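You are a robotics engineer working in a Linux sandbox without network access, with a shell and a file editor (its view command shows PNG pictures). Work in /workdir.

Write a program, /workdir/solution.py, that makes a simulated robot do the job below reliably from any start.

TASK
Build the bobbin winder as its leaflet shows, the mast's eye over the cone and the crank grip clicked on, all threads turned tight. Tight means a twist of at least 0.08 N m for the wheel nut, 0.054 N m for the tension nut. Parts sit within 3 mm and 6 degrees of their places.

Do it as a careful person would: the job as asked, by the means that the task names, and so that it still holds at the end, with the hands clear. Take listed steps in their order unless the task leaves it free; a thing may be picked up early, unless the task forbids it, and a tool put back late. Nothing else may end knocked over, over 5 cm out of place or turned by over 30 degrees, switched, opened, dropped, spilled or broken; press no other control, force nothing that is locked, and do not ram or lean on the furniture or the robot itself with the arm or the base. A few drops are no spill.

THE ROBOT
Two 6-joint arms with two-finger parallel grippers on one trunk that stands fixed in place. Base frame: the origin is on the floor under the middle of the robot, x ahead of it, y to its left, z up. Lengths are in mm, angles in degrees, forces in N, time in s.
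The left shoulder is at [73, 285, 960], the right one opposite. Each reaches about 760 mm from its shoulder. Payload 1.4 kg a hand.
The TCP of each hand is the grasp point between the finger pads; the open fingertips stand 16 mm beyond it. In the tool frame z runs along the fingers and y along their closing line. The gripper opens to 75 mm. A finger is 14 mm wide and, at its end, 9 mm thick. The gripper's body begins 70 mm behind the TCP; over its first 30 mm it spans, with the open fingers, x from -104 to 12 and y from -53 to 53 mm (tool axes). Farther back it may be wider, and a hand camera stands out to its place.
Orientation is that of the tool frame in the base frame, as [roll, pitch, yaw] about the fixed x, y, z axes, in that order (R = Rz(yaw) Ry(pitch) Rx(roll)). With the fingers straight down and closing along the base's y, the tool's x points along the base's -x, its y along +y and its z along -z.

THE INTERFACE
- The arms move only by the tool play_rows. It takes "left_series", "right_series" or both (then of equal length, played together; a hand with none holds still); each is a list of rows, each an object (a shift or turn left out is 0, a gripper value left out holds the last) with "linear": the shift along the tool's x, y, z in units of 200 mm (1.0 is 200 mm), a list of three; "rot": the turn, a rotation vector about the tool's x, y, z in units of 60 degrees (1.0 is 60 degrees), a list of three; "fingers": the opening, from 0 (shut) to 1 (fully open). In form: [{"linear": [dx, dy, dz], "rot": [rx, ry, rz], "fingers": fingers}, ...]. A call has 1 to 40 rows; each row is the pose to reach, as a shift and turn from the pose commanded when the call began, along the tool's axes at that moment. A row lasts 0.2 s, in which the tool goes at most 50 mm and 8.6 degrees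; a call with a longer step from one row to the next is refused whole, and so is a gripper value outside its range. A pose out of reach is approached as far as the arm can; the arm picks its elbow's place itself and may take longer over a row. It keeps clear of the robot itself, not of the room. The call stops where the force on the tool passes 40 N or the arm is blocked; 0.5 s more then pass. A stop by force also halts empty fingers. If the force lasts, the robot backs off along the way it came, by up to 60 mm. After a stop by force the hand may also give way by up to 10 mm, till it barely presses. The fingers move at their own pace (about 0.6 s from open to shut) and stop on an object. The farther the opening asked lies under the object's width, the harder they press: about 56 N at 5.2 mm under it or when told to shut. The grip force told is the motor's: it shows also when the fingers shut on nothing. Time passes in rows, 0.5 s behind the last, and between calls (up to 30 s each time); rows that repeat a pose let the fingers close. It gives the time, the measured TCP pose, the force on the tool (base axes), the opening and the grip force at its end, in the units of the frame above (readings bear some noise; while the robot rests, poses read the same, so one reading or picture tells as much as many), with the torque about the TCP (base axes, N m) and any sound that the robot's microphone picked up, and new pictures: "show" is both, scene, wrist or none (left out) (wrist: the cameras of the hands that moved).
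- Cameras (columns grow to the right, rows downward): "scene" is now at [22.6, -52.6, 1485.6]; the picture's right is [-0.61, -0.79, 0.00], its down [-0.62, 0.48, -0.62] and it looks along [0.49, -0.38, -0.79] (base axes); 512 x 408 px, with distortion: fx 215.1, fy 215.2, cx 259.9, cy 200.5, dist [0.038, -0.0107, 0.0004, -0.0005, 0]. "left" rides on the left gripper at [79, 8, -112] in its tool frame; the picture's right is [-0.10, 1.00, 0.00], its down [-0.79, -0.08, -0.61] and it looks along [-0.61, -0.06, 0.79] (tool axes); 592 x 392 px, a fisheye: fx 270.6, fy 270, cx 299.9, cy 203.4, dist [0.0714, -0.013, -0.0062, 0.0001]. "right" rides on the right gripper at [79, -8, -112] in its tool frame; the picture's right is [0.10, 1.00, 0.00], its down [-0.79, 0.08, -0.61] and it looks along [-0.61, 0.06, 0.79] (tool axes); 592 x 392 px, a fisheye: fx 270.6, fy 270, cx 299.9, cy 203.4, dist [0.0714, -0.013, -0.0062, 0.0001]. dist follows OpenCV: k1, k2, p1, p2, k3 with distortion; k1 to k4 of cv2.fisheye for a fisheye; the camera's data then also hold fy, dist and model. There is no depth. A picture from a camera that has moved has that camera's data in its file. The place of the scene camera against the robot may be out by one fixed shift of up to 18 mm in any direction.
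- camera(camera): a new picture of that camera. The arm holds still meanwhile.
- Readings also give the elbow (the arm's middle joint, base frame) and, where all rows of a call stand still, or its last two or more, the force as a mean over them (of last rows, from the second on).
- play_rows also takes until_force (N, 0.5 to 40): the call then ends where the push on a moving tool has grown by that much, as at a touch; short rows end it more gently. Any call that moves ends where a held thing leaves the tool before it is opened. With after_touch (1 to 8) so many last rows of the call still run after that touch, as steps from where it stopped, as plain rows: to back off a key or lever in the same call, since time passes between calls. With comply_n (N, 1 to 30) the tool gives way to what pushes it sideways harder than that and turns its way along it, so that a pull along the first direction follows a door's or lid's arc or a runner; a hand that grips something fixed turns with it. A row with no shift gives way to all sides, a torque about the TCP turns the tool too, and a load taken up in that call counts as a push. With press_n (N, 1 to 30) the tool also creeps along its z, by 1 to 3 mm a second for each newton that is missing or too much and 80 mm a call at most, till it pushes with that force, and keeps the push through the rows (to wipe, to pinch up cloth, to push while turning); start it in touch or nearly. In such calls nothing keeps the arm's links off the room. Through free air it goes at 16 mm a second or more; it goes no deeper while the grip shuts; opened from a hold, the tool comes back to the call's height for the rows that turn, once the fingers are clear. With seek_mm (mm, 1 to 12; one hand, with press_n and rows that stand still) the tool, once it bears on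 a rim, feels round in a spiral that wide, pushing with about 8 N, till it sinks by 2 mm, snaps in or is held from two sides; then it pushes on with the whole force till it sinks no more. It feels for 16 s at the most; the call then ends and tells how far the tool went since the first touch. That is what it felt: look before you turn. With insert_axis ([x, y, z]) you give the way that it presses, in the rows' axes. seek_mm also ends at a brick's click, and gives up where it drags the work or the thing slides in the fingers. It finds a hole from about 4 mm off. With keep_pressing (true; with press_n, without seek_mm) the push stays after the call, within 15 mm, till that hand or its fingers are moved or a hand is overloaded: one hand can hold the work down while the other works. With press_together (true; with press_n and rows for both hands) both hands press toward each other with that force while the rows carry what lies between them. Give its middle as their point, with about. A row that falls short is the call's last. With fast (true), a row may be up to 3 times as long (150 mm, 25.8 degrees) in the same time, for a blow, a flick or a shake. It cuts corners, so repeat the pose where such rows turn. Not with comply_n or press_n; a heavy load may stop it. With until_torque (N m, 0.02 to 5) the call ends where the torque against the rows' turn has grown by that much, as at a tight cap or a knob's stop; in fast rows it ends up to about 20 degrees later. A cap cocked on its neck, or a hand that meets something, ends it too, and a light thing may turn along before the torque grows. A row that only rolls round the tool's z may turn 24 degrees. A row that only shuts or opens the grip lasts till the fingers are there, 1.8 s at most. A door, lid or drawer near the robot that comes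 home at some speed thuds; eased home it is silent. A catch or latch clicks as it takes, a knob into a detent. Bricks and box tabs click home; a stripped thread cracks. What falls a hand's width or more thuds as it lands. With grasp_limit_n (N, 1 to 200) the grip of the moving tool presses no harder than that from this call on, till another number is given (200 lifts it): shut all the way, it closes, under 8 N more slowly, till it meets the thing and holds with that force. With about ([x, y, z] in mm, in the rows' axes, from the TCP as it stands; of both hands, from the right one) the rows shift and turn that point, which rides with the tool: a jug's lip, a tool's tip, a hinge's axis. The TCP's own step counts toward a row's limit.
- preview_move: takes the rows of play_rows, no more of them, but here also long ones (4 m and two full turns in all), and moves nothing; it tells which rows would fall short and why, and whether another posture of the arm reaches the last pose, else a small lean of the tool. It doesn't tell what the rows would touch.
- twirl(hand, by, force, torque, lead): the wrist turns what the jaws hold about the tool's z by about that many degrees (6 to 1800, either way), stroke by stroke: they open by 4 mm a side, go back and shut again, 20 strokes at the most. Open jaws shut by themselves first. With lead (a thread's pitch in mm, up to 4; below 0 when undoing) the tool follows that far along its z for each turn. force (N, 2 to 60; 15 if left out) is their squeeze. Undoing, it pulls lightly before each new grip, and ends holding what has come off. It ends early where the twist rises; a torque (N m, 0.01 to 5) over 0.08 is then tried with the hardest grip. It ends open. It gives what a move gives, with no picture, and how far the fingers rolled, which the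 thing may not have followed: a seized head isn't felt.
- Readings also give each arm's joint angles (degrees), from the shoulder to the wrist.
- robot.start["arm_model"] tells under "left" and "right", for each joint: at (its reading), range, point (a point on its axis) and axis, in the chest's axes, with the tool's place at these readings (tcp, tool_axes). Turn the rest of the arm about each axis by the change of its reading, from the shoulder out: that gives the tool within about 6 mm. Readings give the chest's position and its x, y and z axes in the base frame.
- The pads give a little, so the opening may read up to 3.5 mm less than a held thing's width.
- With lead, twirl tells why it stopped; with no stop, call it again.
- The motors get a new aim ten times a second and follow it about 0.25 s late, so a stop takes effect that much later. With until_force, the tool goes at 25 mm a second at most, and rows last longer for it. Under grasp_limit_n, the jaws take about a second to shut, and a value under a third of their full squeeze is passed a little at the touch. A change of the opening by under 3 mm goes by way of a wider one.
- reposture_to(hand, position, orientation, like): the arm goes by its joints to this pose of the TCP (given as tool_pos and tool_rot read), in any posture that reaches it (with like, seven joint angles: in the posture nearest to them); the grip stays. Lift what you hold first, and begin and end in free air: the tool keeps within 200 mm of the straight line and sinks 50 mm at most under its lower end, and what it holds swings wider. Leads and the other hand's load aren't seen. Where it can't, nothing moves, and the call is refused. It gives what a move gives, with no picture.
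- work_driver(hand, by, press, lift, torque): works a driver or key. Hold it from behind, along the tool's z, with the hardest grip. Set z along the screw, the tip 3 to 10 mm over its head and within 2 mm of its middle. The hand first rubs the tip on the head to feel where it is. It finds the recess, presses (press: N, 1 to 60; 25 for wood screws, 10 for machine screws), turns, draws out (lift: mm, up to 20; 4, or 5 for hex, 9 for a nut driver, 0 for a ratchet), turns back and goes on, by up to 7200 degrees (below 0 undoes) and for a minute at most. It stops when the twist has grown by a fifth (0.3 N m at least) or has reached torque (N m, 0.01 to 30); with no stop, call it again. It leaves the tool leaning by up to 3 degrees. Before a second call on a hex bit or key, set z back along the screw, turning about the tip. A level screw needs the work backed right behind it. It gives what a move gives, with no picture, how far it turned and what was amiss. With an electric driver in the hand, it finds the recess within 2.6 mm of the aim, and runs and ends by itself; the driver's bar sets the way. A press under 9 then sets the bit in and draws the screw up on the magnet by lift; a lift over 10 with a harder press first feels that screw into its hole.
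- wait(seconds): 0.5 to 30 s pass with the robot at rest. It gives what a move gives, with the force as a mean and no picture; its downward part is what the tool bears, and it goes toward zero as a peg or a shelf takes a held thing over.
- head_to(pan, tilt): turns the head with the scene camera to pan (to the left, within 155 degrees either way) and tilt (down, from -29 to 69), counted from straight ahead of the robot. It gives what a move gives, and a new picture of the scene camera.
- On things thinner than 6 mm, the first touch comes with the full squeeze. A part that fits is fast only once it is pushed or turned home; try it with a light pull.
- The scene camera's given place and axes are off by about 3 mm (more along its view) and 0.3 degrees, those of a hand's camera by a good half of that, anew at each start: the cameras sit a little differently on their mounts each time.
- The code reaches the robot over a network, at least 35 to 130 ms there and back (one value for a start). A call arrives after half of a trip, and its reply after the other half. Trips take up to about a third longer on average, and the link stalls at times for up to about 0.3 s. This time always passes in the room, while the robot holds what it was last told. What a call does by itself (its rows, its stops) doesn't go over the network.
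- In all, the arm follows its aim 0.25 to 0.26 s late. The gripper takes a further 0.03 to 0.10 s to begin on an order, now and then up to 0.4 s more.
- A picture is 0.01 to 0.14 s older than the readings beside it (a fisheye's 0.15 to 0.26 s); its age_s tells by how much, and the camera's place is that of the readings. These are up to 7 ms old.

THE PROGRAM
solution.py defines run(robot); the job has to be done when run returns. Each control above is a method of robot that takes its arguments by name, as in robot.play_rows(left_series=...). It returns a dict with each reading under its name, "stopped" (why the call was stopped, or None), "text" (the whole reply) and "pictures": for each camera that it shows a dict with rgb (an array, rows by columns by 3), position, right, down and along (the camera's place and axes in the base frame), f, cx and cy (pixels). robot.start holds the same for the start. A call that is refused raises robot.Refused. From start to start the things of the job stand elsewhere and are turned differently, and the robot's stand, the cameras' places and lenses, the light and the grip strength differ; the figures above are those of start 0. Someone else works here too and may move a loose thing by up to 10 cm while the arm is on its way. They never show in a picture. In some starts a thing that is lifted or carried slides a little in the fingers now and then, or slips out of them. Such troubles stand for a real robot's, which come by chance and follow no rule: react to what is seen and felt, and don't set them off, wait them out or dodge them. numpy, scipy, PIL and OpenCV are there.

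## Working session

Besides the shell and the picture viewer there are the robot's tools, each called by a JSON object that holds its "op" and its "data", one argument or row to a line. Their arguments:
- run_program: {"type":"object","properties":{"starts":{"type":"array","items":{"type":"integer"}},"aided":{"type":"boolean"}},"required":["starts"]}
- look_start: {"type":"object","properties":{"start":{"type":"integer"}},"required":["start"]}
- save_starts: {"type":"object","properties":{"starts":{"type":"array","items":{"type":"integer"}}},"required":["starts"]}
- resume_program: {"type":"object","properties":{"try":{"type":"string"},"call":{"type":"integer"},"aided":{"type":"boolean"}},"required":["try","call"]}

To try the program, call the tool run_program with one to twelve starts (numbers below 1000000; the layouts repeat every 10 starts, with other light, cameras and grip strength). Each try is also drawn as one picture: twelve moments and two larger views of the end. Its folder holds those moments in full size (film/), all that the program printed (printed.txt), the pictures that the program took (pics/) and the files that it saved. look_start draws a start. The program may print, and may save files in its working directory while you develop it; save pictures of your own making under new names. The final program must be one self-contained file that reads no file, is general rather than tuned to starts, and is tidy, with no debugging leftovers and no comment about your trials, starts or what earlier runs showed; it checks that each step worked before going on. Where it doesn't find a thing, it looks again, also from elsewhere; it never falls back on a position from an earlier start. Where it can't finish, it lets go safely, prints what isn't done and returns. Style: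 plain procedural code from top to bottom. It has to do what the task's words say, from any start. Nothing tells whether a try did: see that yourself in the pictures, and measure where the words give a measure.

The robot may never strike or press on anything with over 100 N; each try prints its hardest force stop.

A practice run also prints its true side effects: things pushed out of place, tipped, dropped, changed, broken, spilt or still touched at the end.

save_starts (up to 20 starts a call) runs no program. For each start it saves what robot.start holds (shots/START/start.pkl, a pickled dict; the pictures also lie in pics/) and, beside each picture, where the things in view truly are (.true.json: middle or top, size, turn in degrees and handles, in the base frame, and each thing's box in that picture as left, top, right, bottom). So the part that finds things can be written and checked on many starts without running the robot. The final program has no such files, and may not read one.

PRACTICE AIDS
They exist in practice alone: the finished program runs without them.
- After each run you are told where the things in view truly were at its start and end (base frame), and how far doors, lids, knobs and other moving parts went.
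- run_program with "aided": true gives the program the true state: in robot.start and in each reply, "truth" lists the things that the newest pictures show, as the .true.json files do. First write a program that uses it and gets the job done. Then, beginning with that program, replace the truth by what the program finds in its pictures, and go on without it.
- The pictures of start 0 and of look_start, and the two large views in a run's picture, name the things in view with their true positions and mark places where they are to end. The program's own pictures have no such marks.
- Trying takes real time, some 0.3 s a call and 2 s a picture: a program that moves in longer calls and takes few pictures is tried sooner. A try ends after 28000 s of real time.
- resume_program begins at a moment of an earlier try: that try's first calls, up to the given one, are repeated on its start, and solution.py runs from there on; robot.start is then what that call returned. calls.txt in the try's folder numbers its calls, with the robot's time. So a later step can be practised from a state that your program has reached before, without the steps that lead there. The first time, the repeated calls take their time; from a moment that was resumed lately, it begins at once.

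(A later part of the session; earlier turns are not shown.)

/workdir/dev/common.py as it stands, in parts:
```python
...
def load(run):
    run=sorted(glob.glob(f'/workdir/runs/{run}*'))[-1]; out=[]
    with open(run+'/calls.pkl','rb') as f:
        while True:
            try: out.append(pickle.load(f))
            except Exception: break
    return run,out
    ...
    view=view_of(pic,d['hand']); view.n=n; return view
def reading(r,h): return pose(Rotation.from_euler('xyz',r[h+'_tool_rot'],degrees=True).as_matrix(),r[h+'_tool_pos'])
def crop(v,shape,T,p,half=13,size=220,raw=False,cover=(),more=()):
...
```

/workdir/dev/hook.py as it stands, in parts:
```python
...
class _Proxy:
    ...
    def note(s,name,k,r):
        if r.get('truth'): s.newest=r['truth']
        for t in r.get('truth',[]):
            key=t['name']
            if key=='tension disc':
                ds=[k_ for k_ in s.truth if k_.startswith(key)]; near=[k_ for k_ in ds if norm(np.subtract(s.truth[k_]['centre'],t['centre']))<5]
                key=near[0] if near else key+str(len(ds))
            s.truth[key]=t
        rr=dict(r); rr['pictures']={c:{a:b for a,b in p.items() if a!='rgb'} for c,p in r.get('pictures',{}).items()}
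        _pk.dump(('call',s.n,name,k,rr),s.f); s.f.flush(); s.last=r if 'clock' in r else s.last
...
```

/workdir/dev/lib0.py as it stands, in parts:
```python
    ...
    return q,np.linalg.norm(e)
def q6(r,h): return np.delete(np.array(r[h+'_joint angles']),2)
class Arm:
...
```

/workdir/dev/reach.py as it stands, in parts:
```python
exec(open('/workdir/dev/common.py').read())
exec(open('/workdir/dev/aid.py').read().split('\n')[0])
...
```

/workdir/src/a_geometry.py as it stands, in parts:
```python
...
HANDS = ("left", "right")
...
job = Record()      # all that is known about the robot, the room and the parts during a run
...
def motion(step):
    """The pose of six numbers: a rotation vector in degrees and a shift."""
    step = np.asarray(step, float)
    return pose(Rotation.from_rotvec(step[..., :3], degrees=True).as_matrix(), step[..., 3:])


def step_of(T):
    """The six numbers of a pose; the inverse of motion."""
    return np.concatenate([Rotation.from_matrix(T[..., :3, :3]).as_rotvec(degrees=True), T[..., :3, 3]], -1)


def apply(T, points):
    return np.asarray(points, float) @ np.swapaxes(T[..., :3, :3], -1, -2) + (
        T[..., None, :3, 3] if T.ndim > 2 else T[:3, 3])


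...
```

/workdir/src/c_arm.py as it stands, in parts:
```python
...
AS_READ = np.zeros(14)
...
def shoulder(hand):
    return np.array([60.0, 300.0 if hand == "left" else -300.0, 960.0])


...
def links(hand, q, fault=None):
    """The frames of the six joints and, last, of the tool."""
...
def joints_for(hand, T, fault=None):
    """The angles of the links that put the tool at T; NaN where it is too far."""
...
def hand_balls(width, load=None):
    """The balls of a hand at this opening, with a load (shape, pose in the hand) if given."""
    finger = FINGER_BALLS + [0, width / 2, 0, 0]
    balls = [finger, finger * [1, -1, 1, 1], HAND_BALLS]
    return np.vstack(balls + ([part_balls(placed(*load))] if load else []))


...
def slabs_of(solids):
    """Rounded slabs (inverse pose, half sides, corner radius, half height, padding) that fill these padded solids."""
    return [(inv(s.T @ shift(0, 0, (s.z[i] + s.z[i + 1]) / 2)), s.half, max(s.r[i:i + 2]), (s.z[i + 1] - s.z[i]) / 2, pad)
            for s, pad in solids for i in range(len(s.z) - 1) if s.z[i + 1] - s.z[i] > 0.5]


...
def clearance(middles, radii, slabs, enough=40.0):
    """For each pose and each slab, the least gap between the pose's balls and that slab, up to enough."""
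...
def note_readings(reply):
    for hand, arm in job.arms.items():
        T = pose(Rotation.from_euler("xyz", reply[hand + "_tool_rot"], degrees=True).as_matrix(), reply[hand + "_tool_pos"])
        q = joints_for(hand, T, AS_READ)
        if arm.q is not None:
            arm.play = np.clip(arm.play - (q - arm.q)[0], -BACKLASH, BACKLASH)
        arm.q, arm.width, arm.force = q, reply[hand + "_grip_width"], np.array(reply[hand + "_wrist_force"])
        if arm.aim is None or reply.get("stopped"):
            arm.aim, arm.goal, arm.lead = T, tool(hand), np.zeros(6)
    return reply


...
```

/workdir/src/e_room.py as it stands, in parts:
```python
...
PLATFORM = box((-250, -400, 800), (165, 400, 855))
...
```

View /workdir/runs/014_start31/film.png

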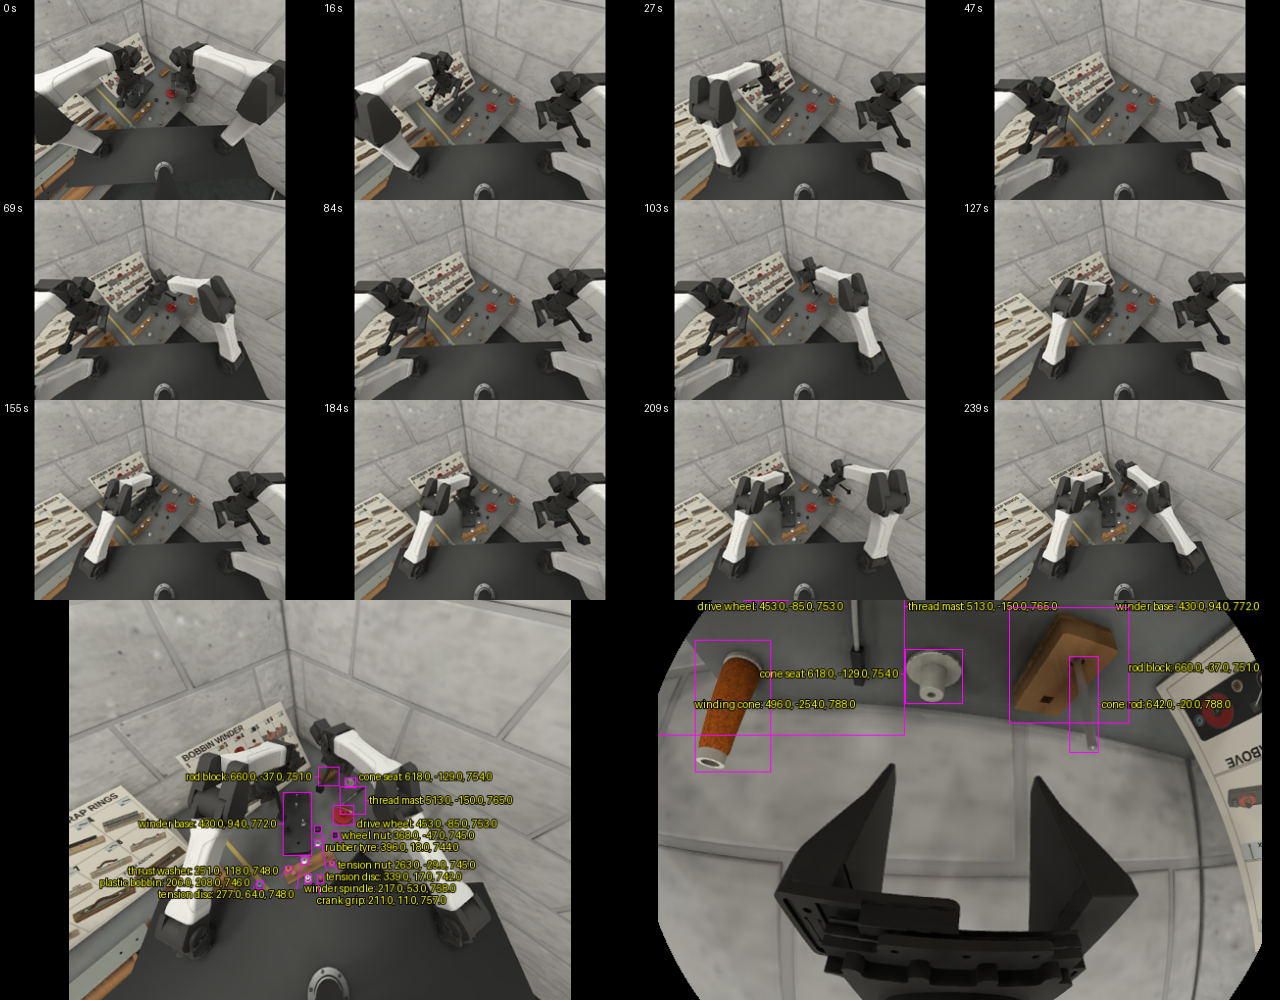

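```bash
cd /workdir && cat > dev/moves.py <<'E'
exec(open('/workdir/dev/common.py').read())
run,L=load(sys.argv[1]); lo,hi=map(int,sys.argv[2].split('-')); last={}
for e in L:
    if e[0]!='call': continue
    r=e[4]; ch=[]
    for t in r.get('truth',[]):
        k=t['name']
        if k=='tension disc': continue
        if k in last and norm(np.subtract(last[k],t['centre']))>2.5: ch.append((k,last[k],t['centre']))
        last[k]=t['centre']
    if lo<=e[1]<=hi and (ch or len(sys.argv)>3):
        h=[h for h in HANDS if h+'_series' in e[3]]
        print(e[1],e[2],*( [h[0],r['clock'],r[h[0]+'_tool_pos'],r[h[0]+'_joint angles'],r[h[0]+'_wrist_force']] if h else []),r.get('stopped') or '',ch or '')
E
python dev/moves.py 014_start31 45-66 1; python dev/moves.py 014_start36 0-200;  python dev/moves.py 014_start38 43-48 1; python dev/moves.py 014_start36 92-96 1
```

```text
45 play_rows right 117.7 [198.9, -299.2, 1005.8] [0.4, -18.1, 0.0, 114.0, 85.3, 88.7, -5.2] [1.3, 0.1, 0.9]  
46 play_rows left 120.8 [279.2, 210.7, 804.9] [25.2, 40.0, 0.0, 103.8, 62.7, 94.6, 1.3] [0.4, 0.4, 0.8]  
47 camera  
48 play_rows left 123.8 [258.5, 223.7, 804.2] [20.3, 15.5, 0.0, 131.7, 37.8, 94.9, 23.2] [0.4, -0.8, 0.2]  
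49 camera  
50 play_rows left 127.1 [333.4, 169.6, 812.7] [27.8, 51.2, 0.0, 80.4, 74.9, 94.8, 2.0] [-0.9, 0.2, 0.8]  
51 camera  
52 play_rows left 130.8 [294.7, 191.9, 809.9] [26.9, 6.8, 0.0, 139.1, 19.5, 89.3, -15.7] [0.5, -0.2, -0.6]  
53 camera  
54 play_rows left 134.4 [311.9, 69.0, 811.8] [44.5, 62.1, 0.0, 60.1, 85.6, 94.7, 2.4] [-1.3, 0.8, -0.2]  
55 camera  
56 play_rows left 137.9 [284.1, 98.5, 808.8] [44.0, 15.5, 0.0, 128.3, 21.7, 93.6, -0.5] [-0.4, 0.4, -0.3]  
57 camera  
58 play_rows left 141.3 [377.9, 127.8, 809.8] [30.2, 65.7, 0.0, 52.3, 87.7, 94.7, 3.8] [-1.6, 1.5, -0.7]  
59 camera  
60 play_rows left 144.8 [341.5, 149.8, 808.3] [30.4, 17.5, 0.0, 125.8, 20.4, 94.5, -0.1] [0.3, 0.6, -0.9]  
61 camera  
62 play_rows left 148.3 [280.7, 1.7, 804.4] [55.3, 67.6, 0.0, 49.1, 87.8, 94.5, 1.9] [2.0, -2.2, -0.1]  
63 camera  
64 play_rows left 152.1 [264.8, 42.1, 800.6] [51.8, 28.1, 0.0, 111.6, 37.1, 100.5, 41.3] [0.4, -1.3, -0.4]  
65 camera  
66 play_rows left 155.4 [425.2, 102.6, 819.1] [29.7, 62.4, 0.0, 49.6, 78.9, 93.8, 2.3] [0.3, -0.6, 1.3]  
74 play_rows left 170.2 [317.1, -81.5, 796.7] [55.6, 54.1, 0.0, 66.8, 52.3, 87.2, -6.3] [-2.1, 2.1, -0.5]  [('wheel nut', [438.0, 75.0, 745.0], [433.0, 61.0, 745.0])]
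78 play_rows left 177.4 [393.6, -53.0, 783.1] [46.6, 66.2, 0.0, 46.7, 62.6, 88.3, -6.5] [-0.5, -0.1, -0.5]  [('plastic bobbin', [344.0, -71.0, 746.0], [370.0, -53.0, 746.0])]
80 play_rows left 181.3 [396.6, -33.7, 792.7] [39.4, 52.3, 0.0, 72.2, 50.4, 60.9, -71.0] [1.2, -1.9, 0.0]  [('tension nut', [411.0, -38.0, 745.0], [403.0, -43.0, 745.0])]
84 play_rows left 188.8 [572.2, 93.0, 841.3] [19.0, 74.3, 0.0, 17.8, 73.9, 68.8, -49.8] [-1.4, 0.5, 0.2]  [('cone rod', [584.0, 90.0, 788.0], [585.0, 83.0, 788.0])]
43 play_rows left 99.9 [500.0, 57.7, 905.4] [29.6, 67.2, 0.0, 16.2, 86.1, 87.9, -16.5] [1.0, -0.5, 0.3]  
44 play_rows right 102.5 [531.2, -258.4, 889.4] [5.0, 38.9, 0.0, 72.8, 49.1, 89.8, -0.7] [0.8, 0.5, 0.3]  
45 camera  
46 play_rows right 115.5 [193.4, -303.2, 1006.7] [-1.2, -19.8, 0.0, 114.9, 85.6, 89.5, -2.3] [1.1, 0.6, 0.7]  
92 play_rows right 202.8 [194.6, -304.1, 1010.1] [0.0, -19.3, 0.0, 113.8, 86.3, 90.7, -2.7] [0.0, -0.2, -0.3]  
93 play_rows left 203.9 [549.2, 20.0, 842.3] [26.1, 75.1, 0.0, 16.7, 72.3, 65.7, -53.5] [-1.2, -0.6, 0.3]  
94 camera  
```

```bash
cd /workdir && python dev/moves.py 014_start31 0-200 | cut -c1-420; cat > /tmp/t.py <<'E'
exec(open('/workdir/dev/common.py').read())
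job.arms={h:Record(fault=AS_READ,holds=None) for h in HANDS}
for rn,ns in (('014_start36',(84,93)),('014_start38',(43,44,46)),('014_start31',(58,62,66))):
    run,L=load(rn)
    for e in L:
        if e[0]=='call' and e[1] in ns:
            r=e[4]; print(rn,e[1],joints_for('left',reading(r,'left'),AS_READ),r['left_joint angles'])
E
python /tmp/t.py; for s in 30 32 33 34 35 37 39; do python dev/moves.py 014_start$s 0-200| cut -c1-200; done
```

```text
70 play_rows left 163.2 [374.7, 40.3, 812.0] [44.2, 74.0, 0.0, 32.4, 92.7, 101.9, 1.0] [6.4, 7.5, 2.8]  [('winder base', [464.0, 166.0, 772.0], [428.0, 82.0, 772.0]), ('thrust washer', [266.0, 175.0, 755.0], [251.0, 118.0, 748.0]), ('winder spindle', [250.0, 81.0, 758.0], [217.0, 53.0, 758.0]), ('rubber tyre', [396.0, 36.0, 744.0], [396.0, 18.0, 744.0]), ('tension nut', [292.0, -10.0, 745.0], [263.0, -29.0, 745.0])]
80 play_rows left 174.2 [400.9, 65.3, 795.7] [36.4, 64.0, 0.0, 51.8, 80.2, 106.8, 56.2] [-0.3, 0.9, 0.2]  [('winder base', [428.0, 82.0, 772.0], [430.0, 94.0, 772.0])]
014_start36 84 [-19.01  73.8   18.86  73.36 -21.23 -49.76] [19.0, 74.3, 0.0, 17.8, 73.9, 68.8, -49.8]
014_start36 93 [-26.12    nan    nan    nan -24.26 -53.51] [26.1, 75.1, 0.0, 16.7, 72.3, 65.7, -53.5]
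014_start38 43 [-29.58    nan    nan    nan  -2.09 -16.54] [29.6, 67.2, 0.0, 16.2, 86.1, 87.9, -16.5]
014_start38 44 [-29.49  69.24  14.96  86.84  -2.16 -16.5 ] [29.5, 68.1, 0.0, 17.4, 85.6, 87.9, -16.5]
014_start38 46 [-29.5   68.3   16.89  85.86  -2.15 -16.49] [29.5, 68.0, 0.0, 17.4, 85.6, 87.9, -16.5]
014_start31 58 [-30.16  65.61  52.38  87.7    4.76   3.87] [30.2, 65.7, 0.0, 52.3, 87.7, 94.7, 3.8]
014_start31 62 [-55.27  67.54  49.06  87.76   4.45   1.9 ] [55.3, 67.6, 0.0, 49.1, 87.8, 94.5, 1.9]
014_start31 66 [-29.67  62.47  49.41  79.08   3.77   2.23] [29.7, 62.4, 0.0, 49.6, 78.9, 93.8, 2.3]
35 camera  [('dome nut', [400.0, 6.0, 746.0], [400.0, 54.0, 746.0])]
36 play_rows left 94.6 [194.3, 295.7, 1015.2] [1.6, -20.7, 0.0, 113.2, 86.5, 89.7, -0.5] [-0.3, -0.2, -0.4]  [('rivet post', [340.0, 6.0, 752.0], [340.0, 150.0, 752.0]), ('rivet post', [340.0, 150.0, 
37 play_rows right 97.6 [386.2, -298.8, 895.1] [-1.0, 33.7, 0.0, 82.9, 73.7, 87.6, 0.3] [1.0, -0.5, 0.3]  [('rivet post', [340.0, 102.0, 752.0], [340.0, 150.0, 752.0])]
46 camera  [('dome nut', [400.0, 150.0, 746.0], [400.0, 6.0, 746.0]), ('rivet post', [340.0, 150.0, 752.0], [340.0, 6.0, 752.0])]
47 play_rows right 121.7 [387.8, -102.0, 826.3] [32.1, 18.8, 0.0, 122.0, 11.0, 96.7, 17.0] [1.1, 0.7, -0.4]  [('dome nut', [400.0, 6.0, 746.0], [400.0, 54.0, 746.0])]
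48 camera  [('dome nut', [400.0, 54.0, 746.0], [400.0, 6.0, 746.0]), ('dome nut', [400.0, 6.0, 746.0], [400.0, 54.0, 746.0])]
49 play_rows right 125.1 [443.5, -149.3, 821.3] [20.3, 60.3, 0.0, 53.0, 77.1, 87.5, 0.9] [-1.2, 0.1, 0.2]  [('dome nut', [400.0, 54.0, 746.0], [400.0, 6.0, 746.0])]
79 play_rows right 176.5 [262.0, -390.8, 894.4] [-25.6, -16.7, 0.0, 138.3, 39.4, 88.4, 1.1] [-0.3, 0.2, 0.3]  [('rivet post', [340.0, 6.0, 752.0], [340.0, 150.0, 752.0])]
106 camera  [('rivet post', [340.0, 150.0, 752.0], [340.0, 102.0, 752.0])]
106 camera  [('rivet post', [240.0, 106.0, 752.0], [240.0, 250.0, 752.0])]
```

```bash
cd /workdir && cat > dev/aims.py <<'E'
exec(open('/workdir/dev/common.py').read())
job.arms={h:Record(fault=AS_READ,holds=None) for h in HANDS}
run,L=load(sys.argv[1]); lo,hi=map(int,sys.argv[2].split('-')); aim={}; thr=float(sys.argv[3]) if len(sys.argv)>3 else 0
for e in L:
    if e[0]!='call' or 'clock' not in e[4]: continue
    r=e[4]
    for h in HANDS:
        if h not in aim or r.get('stopped'): aim[h]=reading(r,h)
        elif h+'_series' in e[3]:
            rows=e[3][h+'_series']; Ts=np.array([aim[h]@motion(np.r_[np.array(w.get('rot',[0,0,0]))*60,np.array(w.get('linear',[0,0,0]))*200]) for w in rows]); aim[h]=Ts[-1]
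            d=step_of(inv(aim[h])@reading(r,h)); q=joints_for(h,Ts,AS_READ)
            if lo<=e[1]<=hi and norm(d[3:])>thr: print(e[1],h[0],len(rows),'aim',q[-1].round(0),'maxpitch',q[:,3].max().round(0),'miss',d.round(0),[l[:150] for l in r['text'].split('\n') if not l.startswith(('left','right','chest','head','clock','Pic','pic'))])
E
python dev/aims.py 014_start31 56-74 | cut -c1-330;  python dev/aims.py 014_start38 0-74 7| cut -c1-330
```

```text
56 l 10 aim [-49.   7. 133.  23.   1.   2.] maxpitch 83.0 miss [ -4.   3.  -2. -10.  37.  26.] []
58 l 10 aim [-34.  58.  63.  84.   0.   3.] maxpitch 84.0 miss [ -3.   0.  -4. -26.  32.   9.] []
60 l 10 aim [-34.  10. 130.  23.   1.   1.] maxpitch 84.0 miss [ -5.   1.  -2. -15.  32.  24.] []
62 l 12 aim [-62.  63.  52.  90.   0.   3.] maxpitch 90.0 miss [ -1.  -1.  -6. -23.  57.  24.] []
64 l 12 aim [-59.  22. 111.  44.   8.  44.] maxpitch 89.0 miss [ -3.  -2.  -4. -38.  29.  41.] []
66 l 9 aim [-35.  59.  54.  82.   0.   2.] maxpitch 82.0 miss [ -2.  -4.  -6. -27.  51.  12.] []
68 l 10 aim [-37.  22. 113.  33.  11.  33.] maxpitch 80.0 miss [ -3.  -4.  -4. -38.  32.  37.] []
70 l 14 aim [-54.  68.  39.  88.   0.   2.] maxpitch 88.0 miss [ -9.   5.  -7.   8. 102.  19.] []
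72 l 12 aim [-51.  36.  93.  47.   7.  45.] maxpitch 91.0 miss [-14.  19.  35. -89.  76.  43.] []
74 l 10 aim [-39.  63.  45.  75.   0.   3.] maxpitch 86.0 miss [-13.  12.   3.  29.  25.  30.] []
18 l 19 aim [  1. -20. 114.  88.   0.  -2.] maxpitch 88.0 miss [-1. -0. -1. -8. -1. -0.] []
31 r 23 aim [ -0. -19. 113.  88.  -0.   0.] maxpitch 88.0 miss [-1. -1. -2. -9.  2. -1.] []
34 l 11 aim [-51.  35.  86.  80.  -4.   7.] maxpitch 87.0 miss [-1.  1. -1. -7.  8.  3.] []
36 l 10 aim [-52.  51.  49.  71.  -0.  -2.] maxpitch 80.0 miss [-0.  1. -1. -4.  8.  8.] []
38 l 10 aim [-30.  60.  32.  79.  -3. -17.] maxpitch 79.0 miss [-1. -0. -0. -7.  8.  1.] []
40 l 20 aim [ -1. -21. 115.  87.  -0.  -1.] maxpitch 87.0 miss [   3.  -11.   45. -323. -230.   99.] []
41 r 23 aim [17. 58. 50. 33. -0. -1.] maxpitch 87.0 miss [-1. -1. -1. -9. 12. -2.] []
43 l 28 aim [  1. -21. 115.  88.   1.   0.] maxpitch 88.0 miss [   4.  -14.   47. -321. -257.   83.] []
44 r 10 aim [ 4. 37. 77. 48. -0.  1.] maxpitch 48.0 miss [-1. -0. -1. -9. 13.  4.] []
46 r 17 aim [ -2. -21. 116.  87.  -0.   1.] maxpitch 87.0 miss [-1. -1. -2. -9.  2.  0.] []
```

```bash
cd /workdir && cat > /tmp/t.py <<'E'
exec(open('/workdir/dev/common.py').read())
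job.arms={h:Record(fault=AS_READ,holds=None) for h in HANDS}
run,L=load('014_start38')
for e in L:
    if e[0]=='call' and e[1] in (38,40): print(e[1],e[4]['text'][:900],'\n',{k:v for k,v in e[4].items() if k not in('text','truth','pictures') and not k.startswith(('left','right','chest'))})
E
python /tmp/t.py;  python dev/aims.py 014_start31 0-56 0| cut -c1-130 | grep ' l '; python dev/aims.py 014_start36 0-100 17| cut -c1-130
```

```text
38 clock: 92.1
left_tool_pos: [499.4, 58.4, 896.3]
left_tool_rot: [179.3, 9.7, 133.6]
left_wrist_force: [0.4, 0.9, 0.7]
left_moment: [-0.01, 0.01, -0.01]
left_grip_width: 75.0
left_finger_force: 0.0
left_joint angles: [29.5, 67.1, 0.0, 18.6, 84.8, 87.9, -16.7]
left_elbow: [288.6, 170.1, 1064.5]
right_tool_pos: [195.4, -299.3, 1013.7]
right_tool_rot: [179.2, -1.9, -178.0]
right_wrist_force: [0.0, 0.5, 0.3]
right_moment: [0.0, 0.0, -0.02]
right_grip_width: 74.9
right_finger_force: 0.1
right_joint angles: [0.0, -18.0, 0.0, 112.3, 87.5, 89.2, -2.0]
right_elbow: [-1.3, -302.4, 1210.4]
left joints allow a turn about the tool's z of: [100.0, -140.0]
chest position: [-0.0, 0.0, 960.1]
chest axes: [[1.0, 0.0, 0.0], [0.0, 1.0, 0.0], [0.0, 0.0, 1.0]]
head pan, tilt: [-6.8, 55.0] 
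 {'stopped': None, 'clock': 92.1, 'head pan, tilt': [-6.8, 55.0]}
40 clock: 93.2
left_tool_pos: [499.3, 60.9, 902.9]
left_tool_rot: [179.2, 10.0, 133.8]
left_wrist_force: [-1.0, 0.9, 0.6]
left_moment: [0.01, -0.07, 0.02]
left_grip_width: 75.0
left_finger_force: 0.1
left_joint angles: [29.3, 66.8, 0.0, 17.8, 85.7, 87.9, -16.6]
left_elbow: [288.8, 173.2, 1066.1]
left hand out of reach, approached as far as the arm can: row 1 (row 1: the arm can't take that pose from this posture; short by 9.0 mm and 1.0 degrees)
right_tool_pos: [195.4, -299.4, 1013.7]
right_tool_rot: [179.2, -1.9, -178.0]
right_wrist_force: [-0.5, 0.4, -0.1]
right_moment: [0.01, 0.0, 0.01]
right_grip_width: 74.9
right_finger_force: 0.1
right_joint angles: [0.0, -18.0, 0.0, 112.3, 87.5, 89.2, -2.0]
right_elbow: [-1.3, -302.4, 1210.4]
left joints allow a turn about the tool's z of: [100.0, -140.0]
chest position: [-0.0, 0.0, 960.1]
chest axes: [[1.0, 0.0, 0.0], [0.0, 1.0, 0.0], [0.0, 0.0, 1.0 
 {'stopped': None, 'clock': 93.2, 'head pan, tilt': [-6.8, 55.0]}
3 l 9 aim [  0. -20. 114.  88.  -0.  -0.] maxpitch 88.0 miss [-0. -1.  0. -3.  1.  0.] []
6 l 12 aim [-19.  20.  80.  71.  -0.  -0.] maxpitch 87.0 miss [-0.  0.  0.  3.  1.  0.] []
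8 l 11 aim [ 31. -12. 122.  67. -38. -77.] maxpitch 71.0 miss [-0.  0.  0. -2.  3.  1.] []
10 l 12 aim [-16.  33.  76.  71.  -7. -62.] maxpitch 71.0 miss [ 0. -0.  0.  1. -1. -1.] []
12 l 15 aim [-19.  -8. 146.   7.   2.   1.] maxpitch 70.0 miss [0. 0. 0. 0. 1. 1.] []
14 l 15 aim [-15.  42.  62.  80.   3.  57.] maxpitch 80.0 miss [ 0. -0.  0.  1.  0. -2.] []
16 l 10 aim [-46.  26. 100.  54.  42.  86.] maxpitch 79.0 miss [-0.  0.  0. -1. -1.  1.] []
18 l 15 aim [  0. -20. 114.  91.   2.   1.] maxpitch 91.0 miss [ -4.  -1.  -4. -24.  -6.   6.] []
32 l 9 aim [-5. 30. 94. 81.  4. -9.] maxpitch 88.0 miss [ -3.   0.  -4. -19.  14.  -4.] []
34 l 10 aim [  1. -21. 116.  91.   1.   0.] maxpitch 91.0 miss [ -4.  -1.  -3. -25.  -5.   6.] []
46 l 12 aim [-29.  34. 111.  61.   0.   0.] maxpitch 86.0 miss [ -2.   1.  -5. -24.  28.   2.] []
48 l 9 aim [-23.   8. 137.  39.   1.  23.] maxpitch 62.0 miss [ -4.  -1.  -3. -32.  12.  12.] []
50 l 9 aim [-32.  45.  88.  73.   1.   1.] maxpitch 73.0 miss [ -3.   1.  -5. -25.  31.   5.] []
52 l 11 aim [-31.  -2. 143.  22.  -5. -14.] maxpitch 73.0 miss [-5.  2. -2. -7. 34. 18.] []
54 l 10 aim [-49.  54.  70.  82.   1.   2.] maxpitch 82.0 miss [ -2.   2.  -4. -24.  37.  14.] []
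56 l 10 aim [-49.   7. 133.  23.   1.   2.] maxpitch 83.0 miss [ -4.   3.  -2. -10.  37.  26.] []
14 l 8 aim [-39. -39. 150.  38.  26.  33.] maxpitch 38.0 miss [ 6.  5.  8. -3.  9. 32.] []
16 l 15 aim [-56.  17. 100.  73.  42. 105.] maxpitch 73.0 miss [ 3.  4. 10. 16.  2. 22.] []
18 l 14 aim [ -0. -20. 113.  89.   3.  -1.] maxpitch 89.0 miss [ -1.   5.  10. -51.  18.  14.] []
32 l 9 aim [-7. 29. 97. 77.  5. -9.] maxpitch 87.0 miss [ -3.   5.  10. -37.   8.  11.] []
34 l 12 aim [  1. -21. 115.  87.   0.  -0.] maxpitch 87.0 miss [ -1.   6.  10. -50.  18.  14.] []
37 l 6 aim [ -1. -21. 115.  89.   0.  -0.] maxpitch 89.0 miss [ -1.   5.  10. -50.  21.  10.] []
40 l 6 aim [ -2. -21. 115.  89.   0.  -0.] maxpitch 89.0 miss [ -1.   6.  10. -49.  23.  11.] []
43 l 6 aim [ -2. -21. 115.  89.   0.  -0.] maxpitch 89.0 miss [ -1.   6.  10. -49.  22.  10.] []
46 l 6 aim [ -2. -21. 115.  89.   0.  -0.] maxpitch 89.0 miss [ -2.   6.  10. -49.  22.  11.] []
50 l 12 aim [-13.  35. 109.  58.   0.   0.] maxpitch 87.0 miss [ -3.   5.   9. -24.  11.  13.] []
52 l 11 aim [-10.  -1. 145.  26.   3.  14.] maxpitch 61.0 miss [  1.   6.  11. -18.   9.  24.] []
54 l 12 aim [-45.  46.  85.  70.   1.  -1.] maxpitch 70.0 miss [-0.  4. 10.  4.  0. 26.] []
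56 l 13 aim [-46.  -9. 140.  30.   8.  17.] maxpitch 68.0 miss [ 5.  5.  9. 10. 16. 18.] []
58 l 11 aim [-52.  57.  62.  81.   3.  -1.] maxpitch 81.0 miss [  1.   3.  10.   9. -10.  28.] []
60 l 12 aim [-49.  10. 127.  22.   2.   1.] maxpitch 79.0 miss [ 7.  5.  8. 22. -2. 17.] []
62 l 11 aim [-29.  51.  68.  71.   3.   0.] maxpitch 71.0 miss [  0.   5.  11.  -9. -16.  32.] []
64 l 12 aim [-27.   7. 136.   6.   2.   1.] maxpitch 71.0 miss [ 6.  6.  8. 12. -4. 30.] []
66 l 13 aim [-56.  56.  60.  74.   3.  -0.] maxpitch 74.0 miss [  3.   3.  11.  19. -20.  27.] []
68 l 13 aim [-47.  17. 121.  23. -21. -48.] maxpitch 70.0 miss [ 10.   1.   6.  18. -21.  19.] []
70 l 18 aim [-32.  64.  41.  73.   3.   0.] maxpitch 73.0 miss [  3.   5.  10.   4. -30.  38.] []
72 l 10 aim [-31.  21. 128.  -9.   3.   1.] maxpitch 73.0 miss [  8.   5.   7.  28. -19.  28.] []
74 l 13 aim [-53.  54.  60.  56.   3.   0.] maxpitch 56.0 miss [  6.   3.   9.  29. -31.  25.] []
76 l 10 aim [-58.  69.  31.  80.   3. -40.] maxpitch 80.0 miss [  5.  -1.   9.  -6. -39.  28.] []
78 l 14 aim [-43.  63.  45.  63.   3.   0.] maxpitch 72.0 miss [  5.   4.  10.  22. -36.  33.] []
80 l 14 aim [-37.  44.  77.  45. -25. -63.] maxpitch 63.0 miss [ 10.  -0.   6.   2. -27.  45.] []
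82 l 19 aim [-21.  40.  72.  37.   3.   0.] maxpitch 50.0 miss [  6.   6.   8.  21. -41.  51.] []
84 l 11 aim [-14.  52.  50.  58. -21. -48.] maxpitch 58.0 miss [  7.   3.   4. -15. -21.  64.] []
86 l 23 aim [  1. -21. 115.  87.   3.  -0.] maxpitch 87.0 miss [  20.  -21.   71. -383. -230.  159.] []
89 l 32 aim [  1. -21. 115.  89.   3.  -0.] maxpitch 89.0 miss [  20.  -24.   74. -394. -251.  142.] []
93 l 22 aim [-36.  56.  57.  38.   3.   1.] maxpitch 82.0 miss [26. -1. 42. -2. 55. -7.] []
```

```bash
cd /workdir && cat > /tmp/t.py <<'E'
exec(open('/workdir/dev/common.py').read())
import re
job.arms={h:Record(fault=AS_READ,holds=None) for h in HANDS}
ok=[]
for s in range(30,40):
    run,L=load(f'014_start{s}'); aim={}; bad=set()
    for e in L:
        if e[0]!='call' or 'clock' not in e[4]: continue
        r=e[4]
        for h in HANDS:
            if h not in aim or r.get('stopped'): aim[h]=reading(r,h)
            elif h+'_series' in e[3] and h not in bad:
                Ts=np.array([aim[h]@motion(np.r_[np.array(w.get('rot',[0,0,0]))*60,np.array(w.get('linear',[0,0,0]))*200]) for w in e[3][h+'_series']]); aim[h]=Ts[-1]; q=joints_for(h,Ts,AS_READ)
                m=[l for l in r['text'].split('\n') if 'reach' in l or 'short' in l]
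                if m: bad.add(h); k=int(re.search(r'row (\d+)',m[0])[1]); print(s,e[1],len(q),q[k-1].round(0),r[h+'_joint angles'],m[0][55:230])
                else: ok.append(q)
q=np.vstack(ok); print(np.nanmin(q,0),np.nanmax(q,0))
d=pickle.load(open('shots/0/start.pkl','rb')); print([j['range'] for j in d['arm_model']['left']['joints']] if 'joints' in d['arm_model']['left'] else d['arm_model']['left'])
E
python /tmp/t.py
```

```text
30 31 25 [ -1. -20. 113.  88.   0.  -1.] [1.9, -19.6, 0.0, 112.1, 87.4, 90.5, -1.1] n: row 23 (row 23: joint 4 at its end (1 is at the shoulder); short by 4.0 mm and 0.0 degrees)
31 18 15 [ -3. -16. 113.  89.   5.   7.] [4.3, -15.7, 0.0, 113.4, 87.4, 96.1, 8.4] n: row 12 (row 12: joint 4 at its end (1 is at the shoulder); short by 5.0 mm and 1.0 degrees)
31 31 22 [  1. -17. 112.  88.   2.   5.] [1.1, -16.5, 0.0, 111.0, 87.5, 87.4, -6.4] an: row 20 (row 20: joint 4 at its end (1 is at the shoulder); short by 6.0 mm and 1.0 degrees)
33 87 10 [ -5. -16. 147.  35.   0.  -2.] [-4.8, -11.3, 0.0, 143.5, 36.8, 89.6, 2.3] an: row 7 (row 7: the arm would meet the robot's body; short by 5.0 mm and 2.0 degrees)
34 31 25 [ -1. -18. 113.  89.   0.   2.] [-0.5, -16.2, 0.0, 111.6, 87.5, 89.2, -2.4] an: row 23 (row 23: joint 4 at its end (1 is at the shoulder); short by 10.0 mm and 1.0 degrees)
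35 31 23 [  0. -10. 107.  89.   5.   9.] [0.6, -8.8, 0.0, 105.5, 87.5, 83.9, -10.5] an: row 18 (row 18: joint 4 at its end (1 is at the shoulder); short by 10.0 mm and 2.0 degrees)
36 14 8 [-31. -34. 150.  32.  18.  21.] [25.0, -31.3, 0.0, 150.8, 27.8, 101.2, 12.4] n: row 5 (row 5: the arm would meet the robot's body; short by 15.0 mm and 5.0 degrees)
38 18 19 [  1. -20. 114.  88.   0.  -2.] [0.9, -18.2, 0.0, 112.9, 87.5, 91.2, 0.4] n: row 18 (row 18: joint 4 at its end (1 is at the shoulder); short by 6.0 mm and 1.0 degrees)
38 31 23 [ -0. -19. 113.  88.  -0.   0.] [0.1, -18.0, 0.0, 112.3, 87.6, 89.3, -2.0] an: row 22 (row 22: joint 4 at its end (1 is at the shoulder); short by 7.0 mm and 2.0 degrees)
39 18 18 [ -0. -19. 113.  89.   2.   1.] [0.8, -18.0, 0.0, 112.5, 87.5, 92.9, 2.5] n: row 17 (row 17: joint 4 at its end (1 is at the shoulder); short by 6.0 mm and 1.0 degrees)
39 31 23 [  0. -18. 112.  88.  -1.   0.] [0.7, -16.6, 0.0, 111.2, 87.6, 90.7, -0.7] an: row 21 (row 21: joint 4 at its end (1 is at the shoulder); short by 5.0 mm and 1.0 degrees)
[-60.98 -20.24  28.97  -5.74 -40.87 -94.7 ] [ 72.25  71.04 151.59  87.86  42.68  88.38]
{'at': [50.09, 29.37, 0.0, 66.04, 84.24, 89.39, 49.85], 'range': [[-148.0, 173.0], [-88.0, 118.0], [0.0, 0.0], [2.0, 175.0], [-88.0, 88.0], [2.0, 178.0], [-118.0, 118.0]], 'point': [[60.0, 300.0, -40.9], [72.8, 284.6, 0.0], [72.8, 284.6, 0.0], [155.9, 185.3, 230.1], [316.0, -6.1, 266.7], [341.7, -36.7, 193.0], [316.2, -6.8, 157.4]], 'axis': [[0.0, 0.0, -1.0], [0.767, 0.6416, 0.0], [0.0, 0.0, 0.0], [0.767, 0.6416, 0.0], [0.767, 0.6416, 0.0], [0.6416, -0.767, 0.0061], [0.0043, 0.0116, 0.9999]], 'slides': [False, False, False, False, False, False, False], 'tcp': [271.6, -8.2, 26.6], 'tool_axes': [[-1.0, 0.0042, 0.0042], [0.0042, 0.9999, -0.0116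], [-0.0043, -0.0116, -0.9999]]}
```

```bash
cd /workdir && cat > /tmp/t.py <<'E'
exec(open('/workdir/dev/common.py').read())
job.arms={h:Record(fault=AS_READ,holds=None) for h in HANDS}
def rep(h,q):
    F=links(h,np.array(q,float)); B=hand_balls(75); P=apply(F[-1],B[:,:3]); sh=shoulder(h); a,b=F[1][:3,3],F[2][:3,3]
    t=np.clip((P-a)@(b-a)/264**2,0,1); d=norm(P-a-t[:,None]*(b-a),axis=1)-B[:,3]; i=np.argmin(d)
    ped=np.hypot(np.maximum(np.hypot(*(P-sh)[:,:2].T),0),np.maximum(P[:,2]-980,0))-B[:,3]; j=np.argmin(ped)
    pl=clearance(P[None],B[:,3],slabs_of([(PLATFORM,0)]),300)[0,0]
    return f'upper {d[i]:.0f} pedestal {ped[j]:.0f} {P[j].round(0)} platform {pl:.0f}',d[i],ped[j],pl
print(rep('right',[4.8,-11.3,143.5,36.8,0,2])[0]); print(rep('right',[-5,-16,147,35,0,-2])[0]); print(rep('left',[-25,-31.3,150.8,27.8,11,12])[0]); print(rep('left',[-31,-34,150,32,18,21])[0])
out=[]
for s in range(30,40):
    run,L=load(f'014_start{s}')
    for e in L:
        if e[0]=='call' and 'clock' in e[4]:
            for h in HANDS:
                q=joints_for(h,reading(e[4],h),AS_READ)
                if q[2]>125: out.append((rep(h,q),q.round(0)))
for o in sorted(out,key=lambda o:o[0][2])[:8]: print(o[0][0],o[1])
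E
python /tmp/t.py
```

```text
upper 39 pedestal 59 [ 145. -297.  956.] platform 73
upper 29 pedestal 48 [ 134. -302.  950.] platform 66
upper 44 pedestal 61 [130. 248. 943.] platform 62
upper 47 pedestal 65 [118. 230. 948.] platform 67
upper 43 pedestal 57 [132. 259. 933.] platform 38 [-30. -16. 149.  28.  -0.  -1.]
upper 39 pedestal 59 [ 145. -302.  956.] platform 73 [ -5. -11. 143.  37.   0.  -2.]
upper 44 pedestal 61 [129. 247. 943.] platform 61 [-25. -31. 151.  28.  11.  12.]
upper 56 pedestal 74 [ 152. -340.  979.] platform 84 [-26. -17. 138.  39.   2.  -1.]
upper 75 pedestal 86 [ 160. -249.  919.] platform 37 [ 26.  -5. 145.  22.   2.  -0.]
upper 74 pedestal 87 [ 155. -238.  927.] platform 45 [ 16.  -0. 143.  29.  -2. -16.]
upper 84 pedestal 93 [178. 288. 913.] platform 33 [-20.  -4. 146.  21.  -3. -14.]
upper 77 pedestal 95 [150. 219. 939.] platform 40 [-39.  -4. 140.  29.  -0.   2.]
```

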